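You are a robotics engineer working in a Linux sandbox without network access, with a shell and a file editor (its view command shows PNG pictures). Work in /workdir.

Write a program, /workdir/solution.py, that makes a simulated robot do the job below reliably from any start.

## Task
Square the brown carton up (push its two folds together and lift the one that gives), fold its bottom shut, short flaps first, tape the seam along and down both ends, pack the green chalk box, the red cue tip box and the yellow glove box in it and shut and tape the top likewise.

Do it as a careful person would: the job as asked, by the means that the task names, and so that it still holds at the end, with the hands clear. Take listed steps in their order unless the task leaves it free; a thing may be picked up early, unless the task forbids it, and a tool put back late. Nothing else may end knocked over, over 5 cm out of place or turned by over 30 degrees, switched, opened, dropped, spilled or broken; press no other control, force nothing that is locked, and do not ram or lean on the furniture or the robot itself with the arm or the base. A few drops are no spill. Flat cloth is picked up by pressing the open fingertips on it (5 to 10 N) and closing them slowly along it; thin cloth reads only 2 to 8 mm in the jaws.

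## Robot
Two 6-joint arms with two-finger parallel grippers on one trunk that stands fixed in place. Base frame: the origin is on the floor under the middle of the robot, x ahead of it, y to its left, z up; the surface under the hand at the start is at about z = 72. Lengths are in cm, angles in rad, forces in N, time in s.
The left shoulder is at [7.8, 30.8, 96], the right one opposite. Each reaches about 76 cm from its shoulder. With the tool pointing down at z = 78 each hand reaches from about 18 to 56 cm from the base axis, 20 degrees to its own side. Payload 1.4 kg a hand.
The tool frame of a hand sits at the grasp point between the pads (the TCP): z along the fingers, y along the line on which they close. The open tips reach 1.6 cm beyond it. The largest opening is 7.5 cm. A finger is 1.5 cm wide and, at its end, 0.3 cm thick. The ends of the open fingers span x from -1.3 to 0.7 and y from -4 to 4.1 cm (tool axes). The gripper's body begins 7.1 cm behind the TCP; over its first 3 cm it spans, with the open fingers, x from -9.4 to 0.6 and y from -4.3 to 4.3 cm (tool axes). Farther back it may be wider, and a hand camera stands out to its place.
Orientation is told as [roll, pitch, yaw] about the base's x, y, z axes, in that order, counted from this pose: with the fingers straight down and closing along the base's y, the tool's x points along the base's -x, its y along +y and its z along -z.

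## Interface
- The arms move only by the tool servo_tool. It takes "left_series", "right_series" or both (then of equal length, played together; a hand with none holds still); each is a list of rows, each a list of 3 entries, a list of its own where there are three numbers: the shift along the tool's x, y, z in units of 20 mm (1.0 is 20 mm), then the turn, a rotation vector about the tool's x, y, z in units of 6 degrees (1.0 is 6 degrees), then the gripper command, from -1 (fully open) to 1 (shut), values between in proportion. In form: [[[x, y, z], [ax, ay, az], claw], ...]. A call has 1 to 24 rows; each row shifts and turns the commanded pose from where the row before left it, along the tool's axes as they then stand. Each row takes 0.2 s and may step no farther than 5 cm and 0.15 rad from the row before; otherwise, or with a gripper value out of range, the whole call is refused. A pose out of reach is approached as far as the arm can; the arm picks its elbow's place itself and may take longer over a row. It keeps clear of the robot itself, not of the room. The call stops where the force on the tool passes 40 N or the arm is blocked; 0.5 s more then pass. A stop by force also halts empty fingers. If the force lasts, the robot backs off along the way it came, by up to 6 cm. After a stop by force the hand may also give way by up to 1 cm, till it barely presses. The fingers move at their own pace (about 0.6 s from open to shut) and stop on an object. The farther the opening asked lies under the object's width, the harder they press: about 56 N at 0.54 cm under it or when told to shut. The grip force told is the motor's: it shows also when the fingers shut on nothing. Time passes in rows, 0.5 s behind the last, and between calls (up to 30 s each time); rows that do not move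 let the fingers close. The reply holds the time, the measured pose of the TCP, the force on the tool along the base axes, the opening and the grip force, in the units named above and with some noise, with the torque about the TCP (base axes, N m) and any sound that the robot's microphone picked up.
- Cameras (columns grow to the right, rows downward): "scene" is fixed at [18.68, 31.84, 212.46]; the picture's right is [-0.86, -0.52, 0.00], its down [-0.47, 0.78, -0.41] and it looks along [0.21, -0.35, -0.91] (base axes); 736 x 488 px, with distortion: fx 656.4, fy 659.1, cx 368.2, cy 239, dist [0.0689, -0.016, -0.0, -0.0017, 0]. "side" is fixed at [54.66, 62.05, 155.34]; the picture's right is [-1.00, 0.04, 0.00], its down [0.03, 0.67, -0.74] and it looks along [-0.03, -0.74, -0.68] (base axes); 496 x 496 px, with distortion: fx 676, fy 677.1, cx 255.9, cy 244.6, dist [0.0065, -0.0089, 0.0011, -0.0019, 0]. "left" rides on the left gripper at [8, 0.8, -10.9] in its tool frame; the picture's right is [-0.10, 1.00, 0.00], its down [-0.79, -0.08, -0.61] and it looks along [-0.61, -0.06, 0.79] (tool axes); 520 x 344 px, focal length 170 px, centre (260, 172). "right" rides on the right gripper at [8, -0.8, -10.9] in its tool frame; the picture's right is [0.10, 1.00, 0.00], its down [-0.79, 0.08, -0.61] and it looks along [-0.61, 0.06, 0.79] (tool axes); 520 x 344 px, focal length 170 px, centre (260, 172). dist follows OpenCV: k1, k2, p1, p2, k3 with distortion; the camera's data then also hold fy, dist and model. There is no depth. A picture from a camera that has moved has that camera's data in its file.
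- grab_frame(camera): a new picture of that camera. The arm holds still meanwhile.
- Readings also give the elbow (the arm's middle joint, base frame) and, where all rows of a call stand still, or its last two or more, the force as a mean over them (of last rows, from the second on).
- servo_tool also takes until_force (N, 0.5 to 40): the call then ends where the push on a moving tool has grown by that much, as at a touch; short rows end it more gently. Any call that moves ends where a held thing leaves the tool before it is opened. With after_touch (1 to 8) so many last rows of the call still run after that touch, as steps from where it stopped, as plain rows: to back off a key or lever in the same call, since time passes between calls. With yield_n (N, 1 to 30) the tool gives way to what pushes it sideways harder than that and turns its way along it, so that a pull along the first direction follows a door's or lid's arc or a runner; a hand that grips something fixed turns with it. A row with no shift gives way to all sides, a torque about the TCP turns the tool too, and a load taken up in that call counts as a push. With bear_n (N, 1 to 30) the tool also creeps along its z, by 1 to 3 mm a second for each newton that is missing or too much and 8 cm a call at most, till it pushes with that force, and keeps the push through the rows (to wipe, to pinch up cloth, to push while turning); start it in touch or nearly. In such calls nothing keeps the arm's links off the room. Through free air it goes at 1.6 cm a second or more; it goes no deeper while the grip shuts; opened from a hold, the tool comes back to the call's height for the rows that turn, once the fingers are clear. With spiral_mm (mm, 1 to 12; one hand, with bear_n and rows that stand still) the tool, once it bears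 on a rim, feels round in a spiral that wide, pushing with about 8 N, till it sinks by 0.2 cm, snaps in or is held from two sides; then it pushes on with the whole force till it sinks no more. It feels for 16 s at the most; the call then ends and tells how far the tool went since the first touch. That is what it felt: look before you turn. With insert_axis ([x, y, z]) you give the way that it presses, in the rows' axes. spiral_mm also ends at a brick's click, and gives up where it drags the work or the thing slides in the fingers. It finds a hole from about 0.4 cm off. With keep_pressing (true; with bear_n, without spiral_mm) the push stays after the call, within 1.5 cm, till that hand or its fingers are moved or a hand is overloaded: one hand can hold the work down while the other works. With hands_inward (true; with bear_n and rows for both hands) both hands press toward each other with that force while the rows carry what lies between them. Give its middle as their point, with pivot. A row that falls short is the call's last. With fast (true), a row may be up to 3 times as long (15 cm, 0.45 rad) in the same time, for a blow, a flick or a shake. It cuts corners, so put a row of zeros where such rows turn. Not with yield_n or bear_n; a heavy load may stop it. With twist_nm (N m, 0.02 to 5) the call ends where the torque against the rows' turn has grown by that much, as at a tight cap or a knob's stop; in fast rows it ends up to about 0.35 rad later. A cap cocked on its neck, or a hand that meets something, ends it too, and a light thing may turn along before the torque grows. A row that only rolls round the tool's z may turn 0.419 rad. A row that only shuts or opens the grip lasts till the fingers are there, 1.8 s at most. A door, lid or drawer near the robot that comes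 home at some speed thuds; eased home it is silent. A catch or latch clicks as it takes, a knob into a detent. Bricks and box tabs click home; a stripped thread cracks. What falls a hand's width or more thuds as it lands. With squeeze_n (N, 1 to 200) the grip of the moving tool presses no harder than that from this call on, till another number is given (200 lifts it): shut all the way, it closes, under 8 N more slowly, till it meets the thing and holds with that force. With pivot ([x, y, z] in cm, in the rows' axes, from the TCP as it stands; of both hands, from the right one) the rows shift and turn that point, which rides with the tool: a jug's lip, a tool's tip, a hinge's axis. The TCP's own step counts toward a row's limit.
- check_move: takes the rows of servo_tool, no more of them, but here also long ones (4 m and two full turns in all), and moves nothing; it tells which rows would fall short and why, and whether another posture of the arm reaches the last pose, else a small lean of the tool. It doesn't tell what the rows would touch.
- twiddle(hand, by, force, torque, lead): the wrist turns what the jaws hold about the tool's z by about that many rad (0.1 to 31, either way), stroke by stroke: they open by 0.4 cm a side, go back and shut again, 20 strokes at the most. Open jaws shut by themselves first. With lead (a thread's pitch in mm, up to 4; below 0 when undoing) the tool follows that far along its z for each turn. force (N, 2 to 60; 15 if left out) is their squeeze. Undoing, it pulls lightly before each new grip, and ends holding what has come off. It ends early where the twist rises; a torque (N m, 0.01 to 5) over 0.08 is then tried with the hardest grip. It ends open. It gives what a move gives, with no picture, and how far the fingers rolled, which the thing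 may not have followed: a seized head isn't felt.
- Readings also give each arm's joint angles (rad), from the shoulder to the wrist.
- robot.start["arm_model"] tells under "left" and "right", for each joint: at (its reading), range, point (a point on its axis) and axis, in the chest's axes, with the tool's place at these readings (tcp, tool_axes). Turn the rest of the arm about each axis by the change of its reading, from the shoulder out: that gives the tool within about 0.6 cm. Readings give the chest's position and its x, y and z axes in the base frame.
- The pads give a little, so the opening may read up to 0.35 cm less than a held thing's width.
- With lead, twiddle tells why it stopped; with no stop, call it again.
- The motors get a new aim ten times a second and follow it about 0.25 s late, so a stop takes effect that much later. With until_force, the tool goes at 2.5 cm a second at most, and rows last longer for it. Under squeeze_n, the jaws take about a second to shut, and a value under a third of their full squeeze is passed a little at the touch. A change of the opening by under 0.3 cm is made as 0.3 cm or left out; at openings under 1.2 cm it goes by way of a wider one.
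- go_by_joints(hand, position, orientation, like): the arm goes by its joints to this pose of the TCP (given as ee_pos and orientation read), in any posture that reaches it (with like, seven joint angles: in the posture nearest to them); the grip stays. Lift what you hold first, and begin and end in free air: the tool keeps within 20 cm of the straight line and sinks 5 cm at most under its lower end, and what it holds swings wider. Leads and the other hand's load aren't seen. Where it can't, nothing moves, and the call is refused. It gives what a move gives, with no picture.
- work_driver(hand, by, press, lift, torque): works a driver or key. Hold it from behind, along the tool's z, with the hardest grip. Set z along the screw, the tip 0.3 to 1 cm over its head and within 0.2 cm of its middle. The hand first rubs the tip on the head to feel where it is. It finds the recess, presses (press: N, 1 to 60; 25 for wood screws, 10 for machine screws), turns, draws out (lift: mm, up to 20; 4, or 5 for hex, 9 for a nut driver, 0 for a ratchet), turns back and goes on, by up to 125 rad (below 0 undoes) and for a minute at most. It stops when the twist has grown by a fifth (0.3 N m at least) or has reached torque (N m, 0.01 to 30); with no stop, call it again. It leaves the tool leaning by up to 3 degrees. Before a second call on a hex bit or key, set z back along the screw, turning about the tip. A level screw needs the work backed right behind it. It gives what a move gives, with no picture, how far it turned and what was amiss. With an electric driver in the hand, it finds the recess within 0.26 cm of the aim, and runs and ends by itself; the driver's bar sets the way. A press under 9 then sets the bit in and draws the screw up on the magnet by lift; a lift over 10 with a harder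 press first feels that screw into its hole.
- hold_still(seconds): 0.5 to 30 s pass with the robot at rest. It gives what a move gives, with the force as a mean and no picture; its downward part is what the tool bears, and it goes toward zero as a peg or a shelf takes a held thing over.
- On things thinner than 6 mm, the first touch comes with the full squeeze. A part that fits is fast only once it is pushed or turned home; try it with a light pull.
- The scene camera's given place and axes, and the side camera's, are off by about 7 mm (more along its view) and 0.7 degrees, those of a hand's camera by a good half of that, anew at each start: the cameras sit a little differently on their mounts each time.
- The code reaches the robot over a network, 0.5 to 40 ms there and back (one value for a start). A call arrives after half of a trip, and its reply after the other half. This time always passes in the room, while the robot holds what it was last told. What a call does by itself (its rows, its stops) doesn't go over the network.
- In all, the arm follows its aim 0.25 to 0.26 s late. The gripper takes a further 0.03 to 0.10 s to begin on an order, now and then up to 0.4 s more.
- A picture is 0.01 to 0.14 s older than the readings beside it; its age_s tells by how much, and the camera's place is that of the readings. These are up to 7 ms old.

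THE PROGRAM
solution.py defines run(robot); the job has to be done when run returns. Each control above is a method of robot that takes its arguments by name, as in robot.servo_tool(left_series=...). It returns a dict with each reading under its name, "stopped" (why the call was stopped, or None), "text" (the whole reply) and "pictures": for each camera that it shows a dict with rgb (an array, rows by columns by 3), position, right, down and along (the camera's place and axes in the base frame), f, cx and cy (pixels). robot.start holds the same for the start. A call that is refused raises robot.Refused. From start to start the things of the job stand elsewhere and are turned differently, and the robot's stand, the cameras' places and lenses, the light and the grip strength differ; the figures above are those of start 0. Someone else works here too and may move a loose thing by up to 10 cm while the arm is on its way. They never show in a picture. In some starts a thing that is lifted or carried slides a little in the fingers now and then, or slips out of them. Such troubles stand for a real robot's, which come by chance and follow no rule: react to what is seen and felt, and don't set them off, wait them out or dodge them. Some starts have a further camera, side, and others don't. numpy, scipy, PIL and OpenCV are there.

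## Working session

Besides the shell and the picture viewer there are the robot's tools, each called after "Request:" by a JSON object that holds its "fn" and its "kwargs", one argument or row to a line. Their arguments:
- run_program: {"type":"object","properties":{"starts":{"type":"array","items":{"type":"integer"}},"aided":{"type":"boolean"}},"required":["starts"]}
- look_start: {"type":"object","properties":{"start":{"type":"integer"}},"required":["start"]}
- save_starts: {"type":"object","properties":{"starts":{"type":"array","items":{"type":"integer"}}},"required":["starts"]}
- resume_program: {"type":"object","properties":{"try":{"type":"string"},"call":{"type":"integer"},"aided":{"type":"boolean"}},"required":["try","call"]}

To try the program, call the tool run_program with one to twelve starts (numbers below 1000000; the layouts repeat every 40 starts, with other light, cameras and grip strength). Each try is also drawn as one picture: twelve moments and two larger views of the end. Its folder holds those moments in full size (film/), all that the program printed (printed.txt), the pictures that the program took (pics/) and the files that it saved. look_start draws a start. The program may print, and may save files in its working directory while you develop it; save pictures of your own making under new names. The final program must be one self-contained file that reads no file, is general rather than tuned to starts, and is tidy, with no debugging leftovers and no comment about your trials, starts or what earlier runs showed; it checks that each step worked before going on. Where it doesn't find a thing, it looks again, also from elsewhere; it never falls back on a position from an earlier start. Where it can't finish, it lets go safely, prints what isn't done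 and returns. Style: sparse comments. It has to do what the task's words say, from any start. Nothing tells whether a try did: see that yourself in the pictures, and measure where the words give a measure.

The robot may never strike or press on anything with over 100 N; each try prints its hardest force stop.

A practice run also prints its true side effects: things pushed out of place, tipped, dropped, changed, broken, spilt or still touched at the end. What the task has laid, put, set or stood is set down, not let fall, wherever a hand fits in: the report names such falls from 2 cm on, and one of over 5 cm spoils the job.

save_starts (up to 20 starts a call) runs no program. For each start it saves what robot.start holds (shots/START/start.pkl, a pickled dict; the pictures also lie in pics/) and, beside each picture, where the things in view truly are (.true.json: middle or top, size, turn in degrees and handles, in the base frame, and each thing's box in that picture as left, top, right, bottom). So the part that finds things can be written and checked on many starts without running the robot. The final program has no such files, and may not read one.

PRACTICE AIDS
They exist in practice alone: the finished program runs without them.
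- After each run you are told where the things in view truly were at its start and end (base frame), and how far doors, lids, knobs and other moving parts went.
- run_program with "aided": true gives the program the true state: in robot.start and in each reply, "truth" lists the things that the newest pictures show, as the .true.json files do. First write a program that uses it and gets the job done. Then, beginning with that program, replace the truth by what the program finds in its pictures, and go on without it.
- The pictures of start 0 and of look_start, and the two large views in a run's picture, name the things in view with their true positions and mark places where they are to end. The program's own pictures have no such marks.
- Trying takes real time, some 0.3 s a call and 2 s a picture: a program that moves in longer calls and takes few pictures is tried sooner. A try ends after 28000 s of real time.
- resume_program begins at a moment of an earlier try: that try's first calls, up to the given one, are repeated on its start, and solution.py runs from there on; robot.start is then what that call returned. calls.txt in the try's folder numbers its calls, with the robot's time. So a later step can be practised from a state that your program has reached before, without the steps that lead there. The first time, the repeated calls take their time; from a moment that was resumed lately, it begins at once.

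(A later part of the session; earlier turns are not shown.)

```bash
        """Poses given by their distances from the table's edges."""
        back, along, turns = combinations(back, along, turns)
        return np.c_[(self.bench.corner + np.c_[back, along] @ self.bench.inward)[:, :2], turns]

    def loose_boxes(self):
        return [box for box in self.bench.boxes if not box.floor]

    def in_the_way(self, points):
        """For each loose box, how deep any of the points comes into the margin round it."""
        return np.array([np.maximum(1.2 - distance(points, box.blocks()).min(-1), 0) for box in self.loose_boxes()])

    def squaring_zone(self, x):
        """Points that the flat carton passes on its way to x, and where the left fingers need room there."""
        carton = self.bench.carton
        fingers = vec([-13.5, 0, 1], [-15, -2, 1], [-15, 2, 1], [-17, -1, 1], [-13.5, -4, 1], [-13.5, 4, 1], [1, -15, 1])
        return np.concatenate([carton.outline(carton.x[:3] + u * (x - carton.x[:3])) for u in (.5, 1)]
                              + [place(x * [1, 1, 0] + TABLE * Z, spin(2, x[..., 2] * DEG), fingers)], -2)

    def squaring_place(self):
        bench, carton, boxes = self.bench, self.bench.carton, self.loose_boxes()
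        dx, dy, turned = combinations(np.arange(-12, 17, 2), np.arange(-12, 19, 2), np.arange(-32, 49, 8))
        poses = carton.x[:3] + np.c_[dx, dy, turned]
        at, e = poses * [1, 1, 0] + TABLE * Z, heading(poses[:, 2])
        feet = np.stack([at - 14 * e, at + 29 * e, at - 12 * np.cross(Z, e)], 1)
        poses = poses[(feet[:, 1, 0] > 18.5) & (bench.inside(feet).min((1, 2)) > 1) & (abs(poses[:, 2] + 135) < 35)]
        zone, others = self.squaring_zone(poses), bench.blocks(carton, *boxes)[1:]
        spare = min(1.5, distance(carton.outline(), others).min() - .1)
        gap, deep = carton.gap(poses), self.in_the_way(zone)
        cost = (gap / 2 + 3 * (gap > 0) + (4 * (deep > 0) + deep).sum(0) + np.maximum(bench.inside(poses * [1, 1, 0])[:, 0] - 20, 0)
                + unless(distance(zone, others).min(1) > spare))

        def check(x):
            there = carton.but(x)
            blocks = bench.blocks(carton, *(b for b, d in zip(boxes, self.in_the_way(self.squaring_zone(x))) if d))
            return least([lambda: squaring(there, blocks), lambda: overfolding(there.but(35, 3), blocks)]
                         + [lambda: dragging(carton, x, bench.blocks(carton, *boxes))] * bool(carton.gap(x)))

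        return cheapest(poses, cost, check, 60)

    def room_to_close(self, carton, blocks, enough=0):
        """The least room in folding and taping the carton where it stands."""
        plain = carton.but([0, 0, 0, 0, 0], 3)
        shorts, longs = plain.but([92, 92], 4), plain.but([92, 92, 50, 50], 4)
        return least([lambda: taping(longs, blocks), lambda: folding_shorts(plain, blocks),
                      lambda: folding_long(shorts, 2, blocks), lambda: folding_long(shorts.but(50, 6), 3, blocks)]
                     + [lambda: turning_over(longs, blocks)] * (not carton.upright), enough)

    def working_place(self):
        """Where the carton can be shut and taped either way up; the arms do it best on a line across the table."""
        bench, carton = self.bench, Standing(np.zeros(8))
        poses = self.grid(np.arange(10, 21, 1.5), np.arange(14, 46, 1.5), np.arange(125, 161, 5))
        far, left = poses[:, :2] @ heading(-45)[:2], poses[:, :2] @ heading(45)[:2]
        deep = self.in_the_way(carton.outline(poses))
        cost = (abs(left - np.interp(far, [24, 29, 34, 40], [26, 21, 18, 16])) / 2 + (3 * (deep > 0) + deep).sum(0)
                + abs(poses[:, 2] - np.interp(far, [24, 34, 44], [152, 140, 135])) / 5
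                + abs(bench.inside(poses * [1, 1, 0])[:, 0] - 13.5) / 2 + unless(bench.safe(carton.outline(poses)) > 1))

        def check(x):
            spare = self.room_to_close(Standing([*x, 0, 0, 0, 0, 0], True), bench.fixed)
            return spare if spare < 0 else min(spare, self.room_to_close(carton.but(x), bench.fixed))

        return cheapest(poses, cost, check, 20, 1.2)

    def gun_place(self):
        """The nearest place from which the gun can be picked up and where it is out of the way."""
        bench, gun = self.bench, self.bench.gun
        dx, dy, turned = combinations(np.arange(-4, 23, 2), np.arange(-16, 13, 2), np.arange(-90, 11, 10))
        poses = gun.x + np.c_[dx, dy, turned]
        grasp = poses[:, 0] + (spin(2, poses[:, 2] * DEG) @ HOLD[0])[:, 0]
        poses = poses[(grasp > 18) & (grasp < 36)]
        blocks, working = bench.blocks(gun), Standing([*self.work, 0, 0, 0, 0, 0]).blocks()
        spare = min(1.5, distance(gun.outline(), blocks[1:]).min() - .1)
        swept = np.concatenate([gun.outline(gun.x + u * (poses - gun.x)) for u in (.33, .66, 1)], 1)
        cost = (gun.gap(poses) / 2 + unless(distance(swept, blocks[1:]).min(1) > spare) + unless(bench.safe(swept) > 0)
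                + 2 * np.maximum(6 - distance(gun.outline(poses), working).min(1), 0))
        return cheapest(poses, cost, lambda x: taking(gun.but(x), blocks + working).room, 80, 1.3)

    def box_places(self, box, zone):
        """Places to which a box can slide without meeting anything and where it is clear of the zone's points."""
        bench = self.bench
        poses = self.grid(np.arange(4, 38, 2), np.arange(4, 56, 2), [box.x[2]])
        poses = poses[(box.gap(poses) > 1.5) & (box.gap(poses) < 40)]
        blocks, ends = bench.blocks(box)[1:], box.outline(poses)
        swept = np.concatenate([box.outline(box.x + u * (poses - box.x)) for u in np.linspace(.1, 1, 10)], 1)
        spare = min(.8, distance(box.outline(), blocks).min() - .2)
        clear = distance((zone - (poses * [1, 1, 0] + TABLE * Z)[:, None]) @ box.axes, box.parts()).min(1)
        return poses[(distance(swept, blocks).min(1) > spare) & (bench.inside(ends).min((1, 2)) > 1) & (clear > 2)]

    # ------------------------------------------------------------ the steps

    def slide(self, box, goal):
        goal = box.x + (goal - box.x) * min(1, 18 / norm(goal[:2] - box.x[:2]))
        self.step(box, lambda: sliding(box, goal, self.bench.blocks(box)), 2)

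    def clear(self, zone):
        """Slide the boxes away from the zone's points, but not out of reach."""
        def blocking():
            return [box for box, deep in zip(self.loose_boxes(), self.in_the_way(zone)) if deep > .4]

        def act():
            for box in blocking() + self.loose_boxes():
                poses = self.box_places(box, zone)
                reach = np.min([norm(poses[:, :2] - BASE[h][:2], axis=1) for h in HANDS], 0)
                cost = box.gap(poses) / 2 + np.maximum(reach - 48, 0) / 3 + unless(reach < 68)
                if len(poses) and cost.min() < 1e5:
                    moving[:] = [box]
                    return self.slide(box, cheapest(poses, cost, lambda x: sliding(box, x, self.bench.blocks(box)).room, 8))
            raise Trouble('there is nowhere to put the boxes')

        moving = [self.bench.carton]
        self.until(lambda: not blocking(), act, lambda: moving[0], 7)

    def square(self):
        bench = self.bench

        def act():
            goal = self.squaring_place()
            self.clear(self.squaring_zone(goal))
            if bench.carton.gap(goal) > 1:
                self.step(bench.carton, lambda: dragging(bench.carton, goal, bench.blocks(bench.carton)))
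                blocks = bench.blocks(bench.carton)
                if least([lambda: squaring(bench.carton, blocks), lambda: overfolding(bench.carton.but(35, 3), blocks)]) < .3:
                    return
            self.step(bench.carton, lambda: squaring(bench.carton, bench.blocks(bench.carton)))

        self.until(lambda: bench.carton.x[3] > 15, act, lambda: bench.carton, 6)
        self.carton_until(lambda carton: carton.x[3] > 76, overfolding)

    def shift(self, goal, good):
        """Drag the standing carton toward the goal till it stands well."""
        bench = self.bench
        if not good(bench.carton):
            self.clear(np.vstack([bench.carton.outline(bench.carton.x[:3] + u * (goal - bench.carton.x[:3])) for u in (.5, 1)]))
        self.carton_until(good, lambda carton, blocks: shifting(carton, goal, blocks, bench.safe), 5)

    def workable(self, carton):
        bench = self.bench
        if abs(carton.x[3]) > 7 or bench.safe(carton.outline()) < 0:
            return False
        return carton.gap(self.work) < 1.5 or self.room_to_close(carton, bench.blocks(carton), .6) > .6

    def stand_up(self):
        bench = self.bench
        self.work = self.working_place()
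        self.clear(Standing(np.zeros(8)).outline(self.work))

        def act():
            carton = bench.carton
            self.replace_carton(self.perform(carton, lambda: standing_up(carton, self.work, bench.blocks(carton), bench.safe)))
            bench.carton.x[2] = self.work[2] + wrap(bench.carton.x[2] - self.work[2], 180)
            bench.look(bench.carton, 2)

        self.until(lambda: isinstance(bench.carton, Standing), act, lambda: bench.carton)
        self.shift(self.work, self.workable)

    def move_gun(self, goal, good):
        gun = self.bench.gun
        self.until(good, lambda: self.step(gun, lambda: nudging(gun, goal(), self.bench.blocks(gun)), 2), lambda: gun, 5)

    def fold(self):
        self.shift(self.work, self.workable)
        self.carton_until(lambda carton: carton.x[4:6].min() > 60, folding_shorts)
        for k in (2, 3):
            self.carton_until(lambda carton: carton.x[4 + k] > 36, lambda carton, blocks: folding_long(carton, k, blocks))

    def put_gun_down(self):
        arms, bench = self.arms, self.bench
        way = Way(bench.gun.at + bench.gun.axes @ HOLD[0], bench.gun.axes @ HOLD[1])
        arms.travel('right', way._replace(p=way.p + 9 * Z), bench.blocks())
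        set_down(arms, 'right', way, 5)
        bench.loose.append(bench.gun)

    def tape(self):
        arms, bench, gun = self.arms, self.bench, self.bench.gun
        bench.look(gun)
        self.move_gun(self.gun_place, lambda: taking(gun, bench.blocks(gun)).room > .4)
        self.until(lambda: arms.load['right'].weight, lambda: self.perform(gun, lambda: taking(gun, bench.blocks(gun))), lambda: gun)
        bench.loose.remove(gun)
        self.carton_until(lambda carton: carton.x[6:].min() > 78, taping, 2)
        self.put_gun_down()

    def turn_over(self):
        bench = self.bench

        def act():
            self.replace_carton(self.perform(bench.carton, lambda: turning_over(bench.carton, bench.blocks(bench.carton))))
            bench.look(bench.carton, 2)

        self.until(lambda: bench.carton.upright, act, lambda: bench.carton)

    def packing_places(self, box):
        """Where the carton and a box have to be for one hand to take the box and lower it in."""
        bench, carton = self.bench, self.bench.carton
        stands = np.vstack([carton.x[:3], self.grid((12, 15), np.arange(16, 60, 3), [carton.x[2]])])
        others = bench.blocks(carton, *self.loose_boxes())[1:]
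        fine = (distance(carton.outline(stands), others).min(1) > 2) & ~self.in_the_way(carton.outline(stands)).any(0)
        stands = np.vstack([stands[0], stands[1:][fine[1:]]])
        bench.loose.remove(carton)
        spots = np.vstack([box.x, self.box_places(box, 1e3 * Z[None])])
        bench.loose.append(carton)
        i, j = combinations(range(len(stands)), range(len(spots)))
        paths = np.linspace(box.at + Z, spots * [1, 1, 0] + (TABLE + 1) * Z, 8, axis=1)
        clear = np.array([distance(paths, carton.but(x).blocks()[:4]) for x in stands])
        reach = 52 if SLOTS[box.paint][0] else 46
        far = np.min([np.maximum(norm(stands[i, :2] - BASE[h][:2], axis=1) - reach + 2, 0)
                      + np.maximum(norm(spots[j, :2] - BASE[h][:2], axis=1) - reach, 0) * np.where(j, 2, .4) for h in HANDS], 0)
        cost = (6 * (i > 0) + carton.gap(stands)[i] / 4 + 4 * (j > 0) + box.gap(spots)[j] / 6 + far
                + (j > 0) * (unless(clear.min(2).ravel() > 4.5) + np.maximum(9 - clear[..., -1].ravel(), 0)))
        blocks = bench.blocks(carton, box)
        found = cheapest(np.c_[stands[i], spots[j]], cost, lambda x: packing(carton.but(x[:3]), box.but(x[3:]), blocks).room, 40, .6)
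        return found[:3], found[3:]

    def lower_in(self, box, h, back, ways, slot, turned):
        arms, bench, width = self.arms, self.bench, self.arms.width(h)
        bench.loose.remove(box)
        try:
            arms.travel(h, ways[0], bench.blocks())
            arms.move(step=1.2, **{h: ways[1:-1]})
            arms.move(step=.7, **{h: ways[-1]})
        finally:
            bench.loose.append(box)
        arms.load[h] = EMPTY
        arms.grip(h, width + .9)
        arms.move(step=1.5, **{h: ways[-2::-1]})
        box.x, box.floor = vec(*slot[:2], turned), SLOTS[box.paint][1]

    def pack(self, box):
        bench = self.bench

        def planner():
            return packing(bench.carton, box, bench.blocks(bench.carton, box))

        def act():
            if planner().room > .3:
                return self.lower_in(box, *self.perform(box, planner))
            stand, spot = self.packing_places(box)
            self.shift(stand, lambda carton: carton.gap(stand) < 2.5)
            if box.gap(spot) > 1:
                self.slide(box, spot)

        bench.look(box)
        self.until(lambda: box.floor, act, lambda: box, 8)
        bench.loose.remove(box)

    def put_gun_back(self):
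        gun = self.bench.gun
        self.bench.look(gun)
        self.move_gun(lambda: self.home.x, lambda: norm(gun.at - self.home.at) < 2.5 and abs(gun.x[2] - self.home.x[2]) < 12)

    def begin(self):
        self.bench.survey()
        self.home = self.bench.gun.but([])

    def rest(self):
        for h in HANDS:
            self.arms.travel(h, TOUR[h][-1], self.bench.blocks())

    def steps(self):
        return [('finding the things', self.begin), ('squaring the carton up', self.square), ('standing it up', self.stand_up),
                ('folding its bottom shut', self.fold), ('taping its bottom', self.tape), ('turning it over', self.turn_over),
                *((f'packing the {box.name}', lambda box=box: self.pack(box)) for box in self.bench.boxes),
                ('folding its top shut', self.fold), ('taping its top', self.tape),
                ('putting the tape gun back', self.put_gun_back), ('drawing the hands back', self.rest)]


def run(robot):
    job = Job(robot)
    steps = job.steps()
    for i, (name, step) in enumerate(steps):
        try:
            step()
        except Trouble as trouble:
            print(f'Stopped while {name}: {trouble}. Not done:', '; '.join(name for name, _ in steps[i:]))
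            job.let_go()
            return
    print('The carton is packed and taped.')
E
python3 - <<'E'
s=open('/workdir/src/f_steps.py').read()
s=s.replace('''Way(P[-1] + 4 * Z)] for h, (_, P) in tracks.items()})
''','''Way(P[-1] + 4 * Z)] for h, (_, P) in tracks.items()})
        return poses[-1]
''')
s=s.replace('''right=Way(on_end_wall(carton, R, 25, 3)))
''','''right=Way(on_end_wall(carton, R, 25, 3)))
        return carton.but(35, 3)
''')
s=s.replace('''Way(pin + Z - 5 * L[:, 2])])
''','''Way(pin + Z - 5 * L[:, 2])])
        return carton.but(87, 3)
''')
open('/workdir/src/f_steps.py','w').write(s)
E
cat > dev/dry.py <<'E'
"""dry.py starts...: the job on a kinematic robot; perception returns what the steps expect"""
import sys,time,traceback,os; sys.path.insert(0,'/workdir/dev')
os.environ['OMP_NUM_THREADS']=os.environ['OPENBLAS_NUM_THREADS']='1'
from rlog import src
import util,numpy as np,pickle
G=src(); globals().update(G)
class Fake:
    class Refused(Exception): pass
    def __init__(s,n):
        st,s.T=util.load(n); s.start=st; s.t=0; s.calls=0; s.warn={}; s.tag=''
        s.q={h:np.delete(st[h+'_joint angles'],2) for h in HANDS}; s.c={h:chain(h,s.q[h])[:2] for h in HANDS}; s.o={h:7.5 for h in HANDS}
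    def read(s):
        r=dict(t=round(s.t,1),stopped=None,text='')
        for h in HANDS:
            a=s.job.arms; r.update({h+'_joint angles':np.insert(s.q[h],2,0),h+'_opening':s.o[h]})
        return r
    def servo_tool(s,left_series=None,right_series=None,**k):
        S={h:v for h,v in (('left',left_series),('right',right_series)) if v}; s.calls+=1
        for i in range(len(next(iter(S.values())))):
            for h,v in S.items():
                d,a,c=map(np.array,v[i]); p,R=s.c[h]
                assert norm(d)*2<5 and norm(a)*6*DEG<.15,('row too long',h,i,d,a)
                s.c[h]=(p+R@d*2,R@Rotation.from_rotvec(a*6*DEG).as_matrix()); s.o[h]=float((1-c)*3.75); s.q[h],m=joints(h,*s.c[h])
                if s.o[h]==0 and k.get('squeeze_n') in (15,200): s.o[h]=5 if k['squeeze_n']==15 else 2
                for n,x in (('limit',10*m+.1),('guard',guard(h,s.q[h])+.2)):
                    if x<0: key=s.tag+' '+h[0]+n; s.warn[key]=min(s.warn.get(key,0),round(float(x),1))
            x=apart(*[hull(chain(h,s.q[h])) for h in HANDS]); s.t+=.2
            if x<.3: key=s.tag+' arms'; s.warn[key]=min(s.warn.get(key,9),round(float(x),1))
        s.t+=.5; return s.read()
    def hold_still(s,seconds): s.t+=seconds; return s.read()
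Arms.angles=lambda s,h: s.aim[h] if h in s.aim else np.delete(s.read[h+'_joint angles'],2)
Arms.reset=lambda s,h,f=Arms.reset:(f(s,h),s.unsure.update({h:False}))
edges=pickle.load(open('/workdir/dev/edges.pkl','rb'))
def survey(b):
    r=b.arms.robot; T=r.T; c,e,t=util.flat(T); b.carton.x=vec(*c[:2],bearing(e),2); g=T['red tape gun']
    b.gun.x=vec(*(vec(*g['centre'])+spin(2,g['yaw']*DEG)@[3,.9,0])[:2],g['yaw'])
    for box in b.boxes: o=[v for k,v in T.items() if k.startswith(box.paint) and k.endswith('box')][0]; box.x=vec(*o['centre'][:2],o['yaw'])
    for h in HANDS: b.arms.glide(**{h:[TOUR[h][-1]]})
    b.corner,away=edges[r.n]; L=T.get('carton leaflet'); tent=[]
    if L:
        w=heading(L['yaw']+90); al=np.cross(Z,w); mid=vec(*L['centre'][:2],TABLE)-9.64*w; slope=13.25*Z+4.82*w; back=4*unit(np.cross(slope,al)); back*=np.sign(back@w)
        tent=[block(mid+slope+back,22*al,slope,back),block(mid+15*w+13.25*Z,22*al,5*w,13.25*Z)]
    b.furnish(away,tent); b.loose=[b.carton,b.gun,*b.boxes]; b.fence()
Bench.survey=survey
def glance(b,thing,doubt=1): b.arms.robot.pics+=3; return 0
Bench.glance=glance
def perform(job,thing,planner,f=Job.perform):
    def p():
        plan=planner(); r=job.arms.robot; name=plan.act.__qualname__.split('.')[0]; r.tag=name
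        r.log.append('%s%s:%.1f'%(name[:5] if 'fold' not in name[:4] else name[8:13],thing.name[0] if isinstance(thing,Box) else '',plan.room)); return plan
    return f(job,thing,p)
Job.perform=perform
def one(n,upto=99):
    r=Fake(n); r.n=n; r.log=[]; r.pics=0; job=r.job=Job(r); t=time.time(); ok='ok'
    for i,(name,step) in enumerate(job.steps()[:upto]):
        r.tag=name
        try: step()
        except Trouble as e: ok='FAIL %s: %s'%(name,e); break
        except Exception: ok='CRASH '+name+traceback.format_exc()[-600:]; break
    print(n,ok,'t%.0f pics%d cpu%.0f'%(r.t,r.pics,time.time()-t),*r.log,r.warn or '',flush=True); return job
if __name__=='__main__':
    for n in sys.argv[1:]: one(int(n),int(os.environ.get('UPTO',99)))
E
cat > /tmp/e.py <<'E'
import sys; sys.path.insert(0,'/workdir/dev')
from rlog import src
import util,pickle
globals().update(src()); out={}
for n in range(40):
    st,T=util.load(n); v=View('scene',st['pictures']['scene']); v.arms={h:(np.delete(st[h+'_joint angles'],2),7.5,NOTHING) for h in HANDS}
    px=cv2.remap(v.rgb,np.float32(v.project(GRID[25:55,50:90])),None,1).reshape(-1,3).astype(float); w=np.median(px[(px.min(1)>70)&(px.max(1)<1.3*px.min(1))],0)
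    c,a=table_corner([Sight(v,w)]); out[n]=c,a; print(n,'%.0f %.0f %.0f'%(c@heading(-45),c@heading(45),bearing(a)),end=' | ')
pickle.dump(out,open('/workdir/dev/edges.pkl','wb'))
E
python3 /tmp/e.py; python3 dev/dry.py 2
```

```text
0 18 51 -47 | 1 24 55 -45 | 2 7 66 -41 | 3 12 48 -46 | 4 16 50 -45 | 5 9 52 -46 | 6 15 53 -44 | 7 16 49 -40 | 8 12 53 -45 | 9 8 51 -44 | 10 20 61 -45 | 11 15 53 -44 | 12 21 49 -44 | 13 8 55 -48 | 14 11 50 -44 | 15 17 46 -47 | 16 22 52 -43 | 17 10 50 -45 | 18 18 61 -42 | 19 10 54 -45 | 20 12 55 -45 | 21 1 61 -45 | 22 16 49 -45 | 23 16 60 -44 | 24 10 61 -43 | 25 10 61 -44 | 26 10 56 -45 | 27 16 50 -43 | 28 11 51 -45 | 29 9 61 -44 | 30 12 52 -46 | 31 14 51 -44 | 32 14 54 -43 | 33 14 51 -44 | 34 24 46 -43 | 35 9 51 -47 | 36 23 44 -40 | 37 11 61 -44 | 38 56 74 -125 | 39 11 65 -44 | Trouble: right hand: no free way
Trouble: the arms have no room for it
Trouble: the arms have no room for it
Trouble: the arms have no room for it
Trouble: the arms have no room for it
Trouble: the arms have no room for it
Trouble: the arms have no room for it
Trouble: the arms have no room for it
Trouble: the arms have no room for it
2 FAIL packing the yellow box: the arms have no room for it t613 pics120 cpu23 dragg:3.0 squar:1.6 overf:3.0 stand:2.3 short:1.2 long:2.8 long:2.6 nudgi:0.9 nudgi:3.0 takin:0.6 tapin:3.0 tapin:3.0 turni:3.0 packig:0.8 slidir:3.0 packir:1.3 slidiy:-4.5 slidiy:-4.5 slidiy:-4.5 slidiy:-4.5 slidiy:-4.5 slidiy:-4.5 slidiy:-4.5 slidiy:-4.5 
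```

```bash
cd /workdir && wc -l src/*.py dev/*.py
```

```text
   291 src/a_geo.py
   219 src/b_arm.py
   131 src/c_see.py
   179 src/d_fit.py
   140 src/e_things.py
   524 src/f_steps.py
   132 src/g_bench.py
   395 src/h_job.py
    10 dev/acc.py
   133 dev/arm.py
    88 dev/ba.py
     3 dev/build.py
    15 dev/caltest.py
    48 dev/cap.py
    25 dev/chroma.py
    12 dev/clear.py
    62 dev/dry.py
    32 dev/errfit.py
    31 dev/fake.py
    33 dev/fake2.py
    27 dev/guardfit.py
    22 dev/keepfit.py
    44 dev/kin.py
    14 dev/lay2.py
     9 dev/layouts.py
    64 dev/lib.py
    16 dev/logw.py
    18 dev/mont.py
   105 dev/plan.py
    72 dev/rich.py
     9 dev/rlog.py
    31 dev/seetest.py
    79 dev/sfm.py
   195 dev/steps.py
    30 dev/util.py
    20 dev/wmap.py
  3258 total
```

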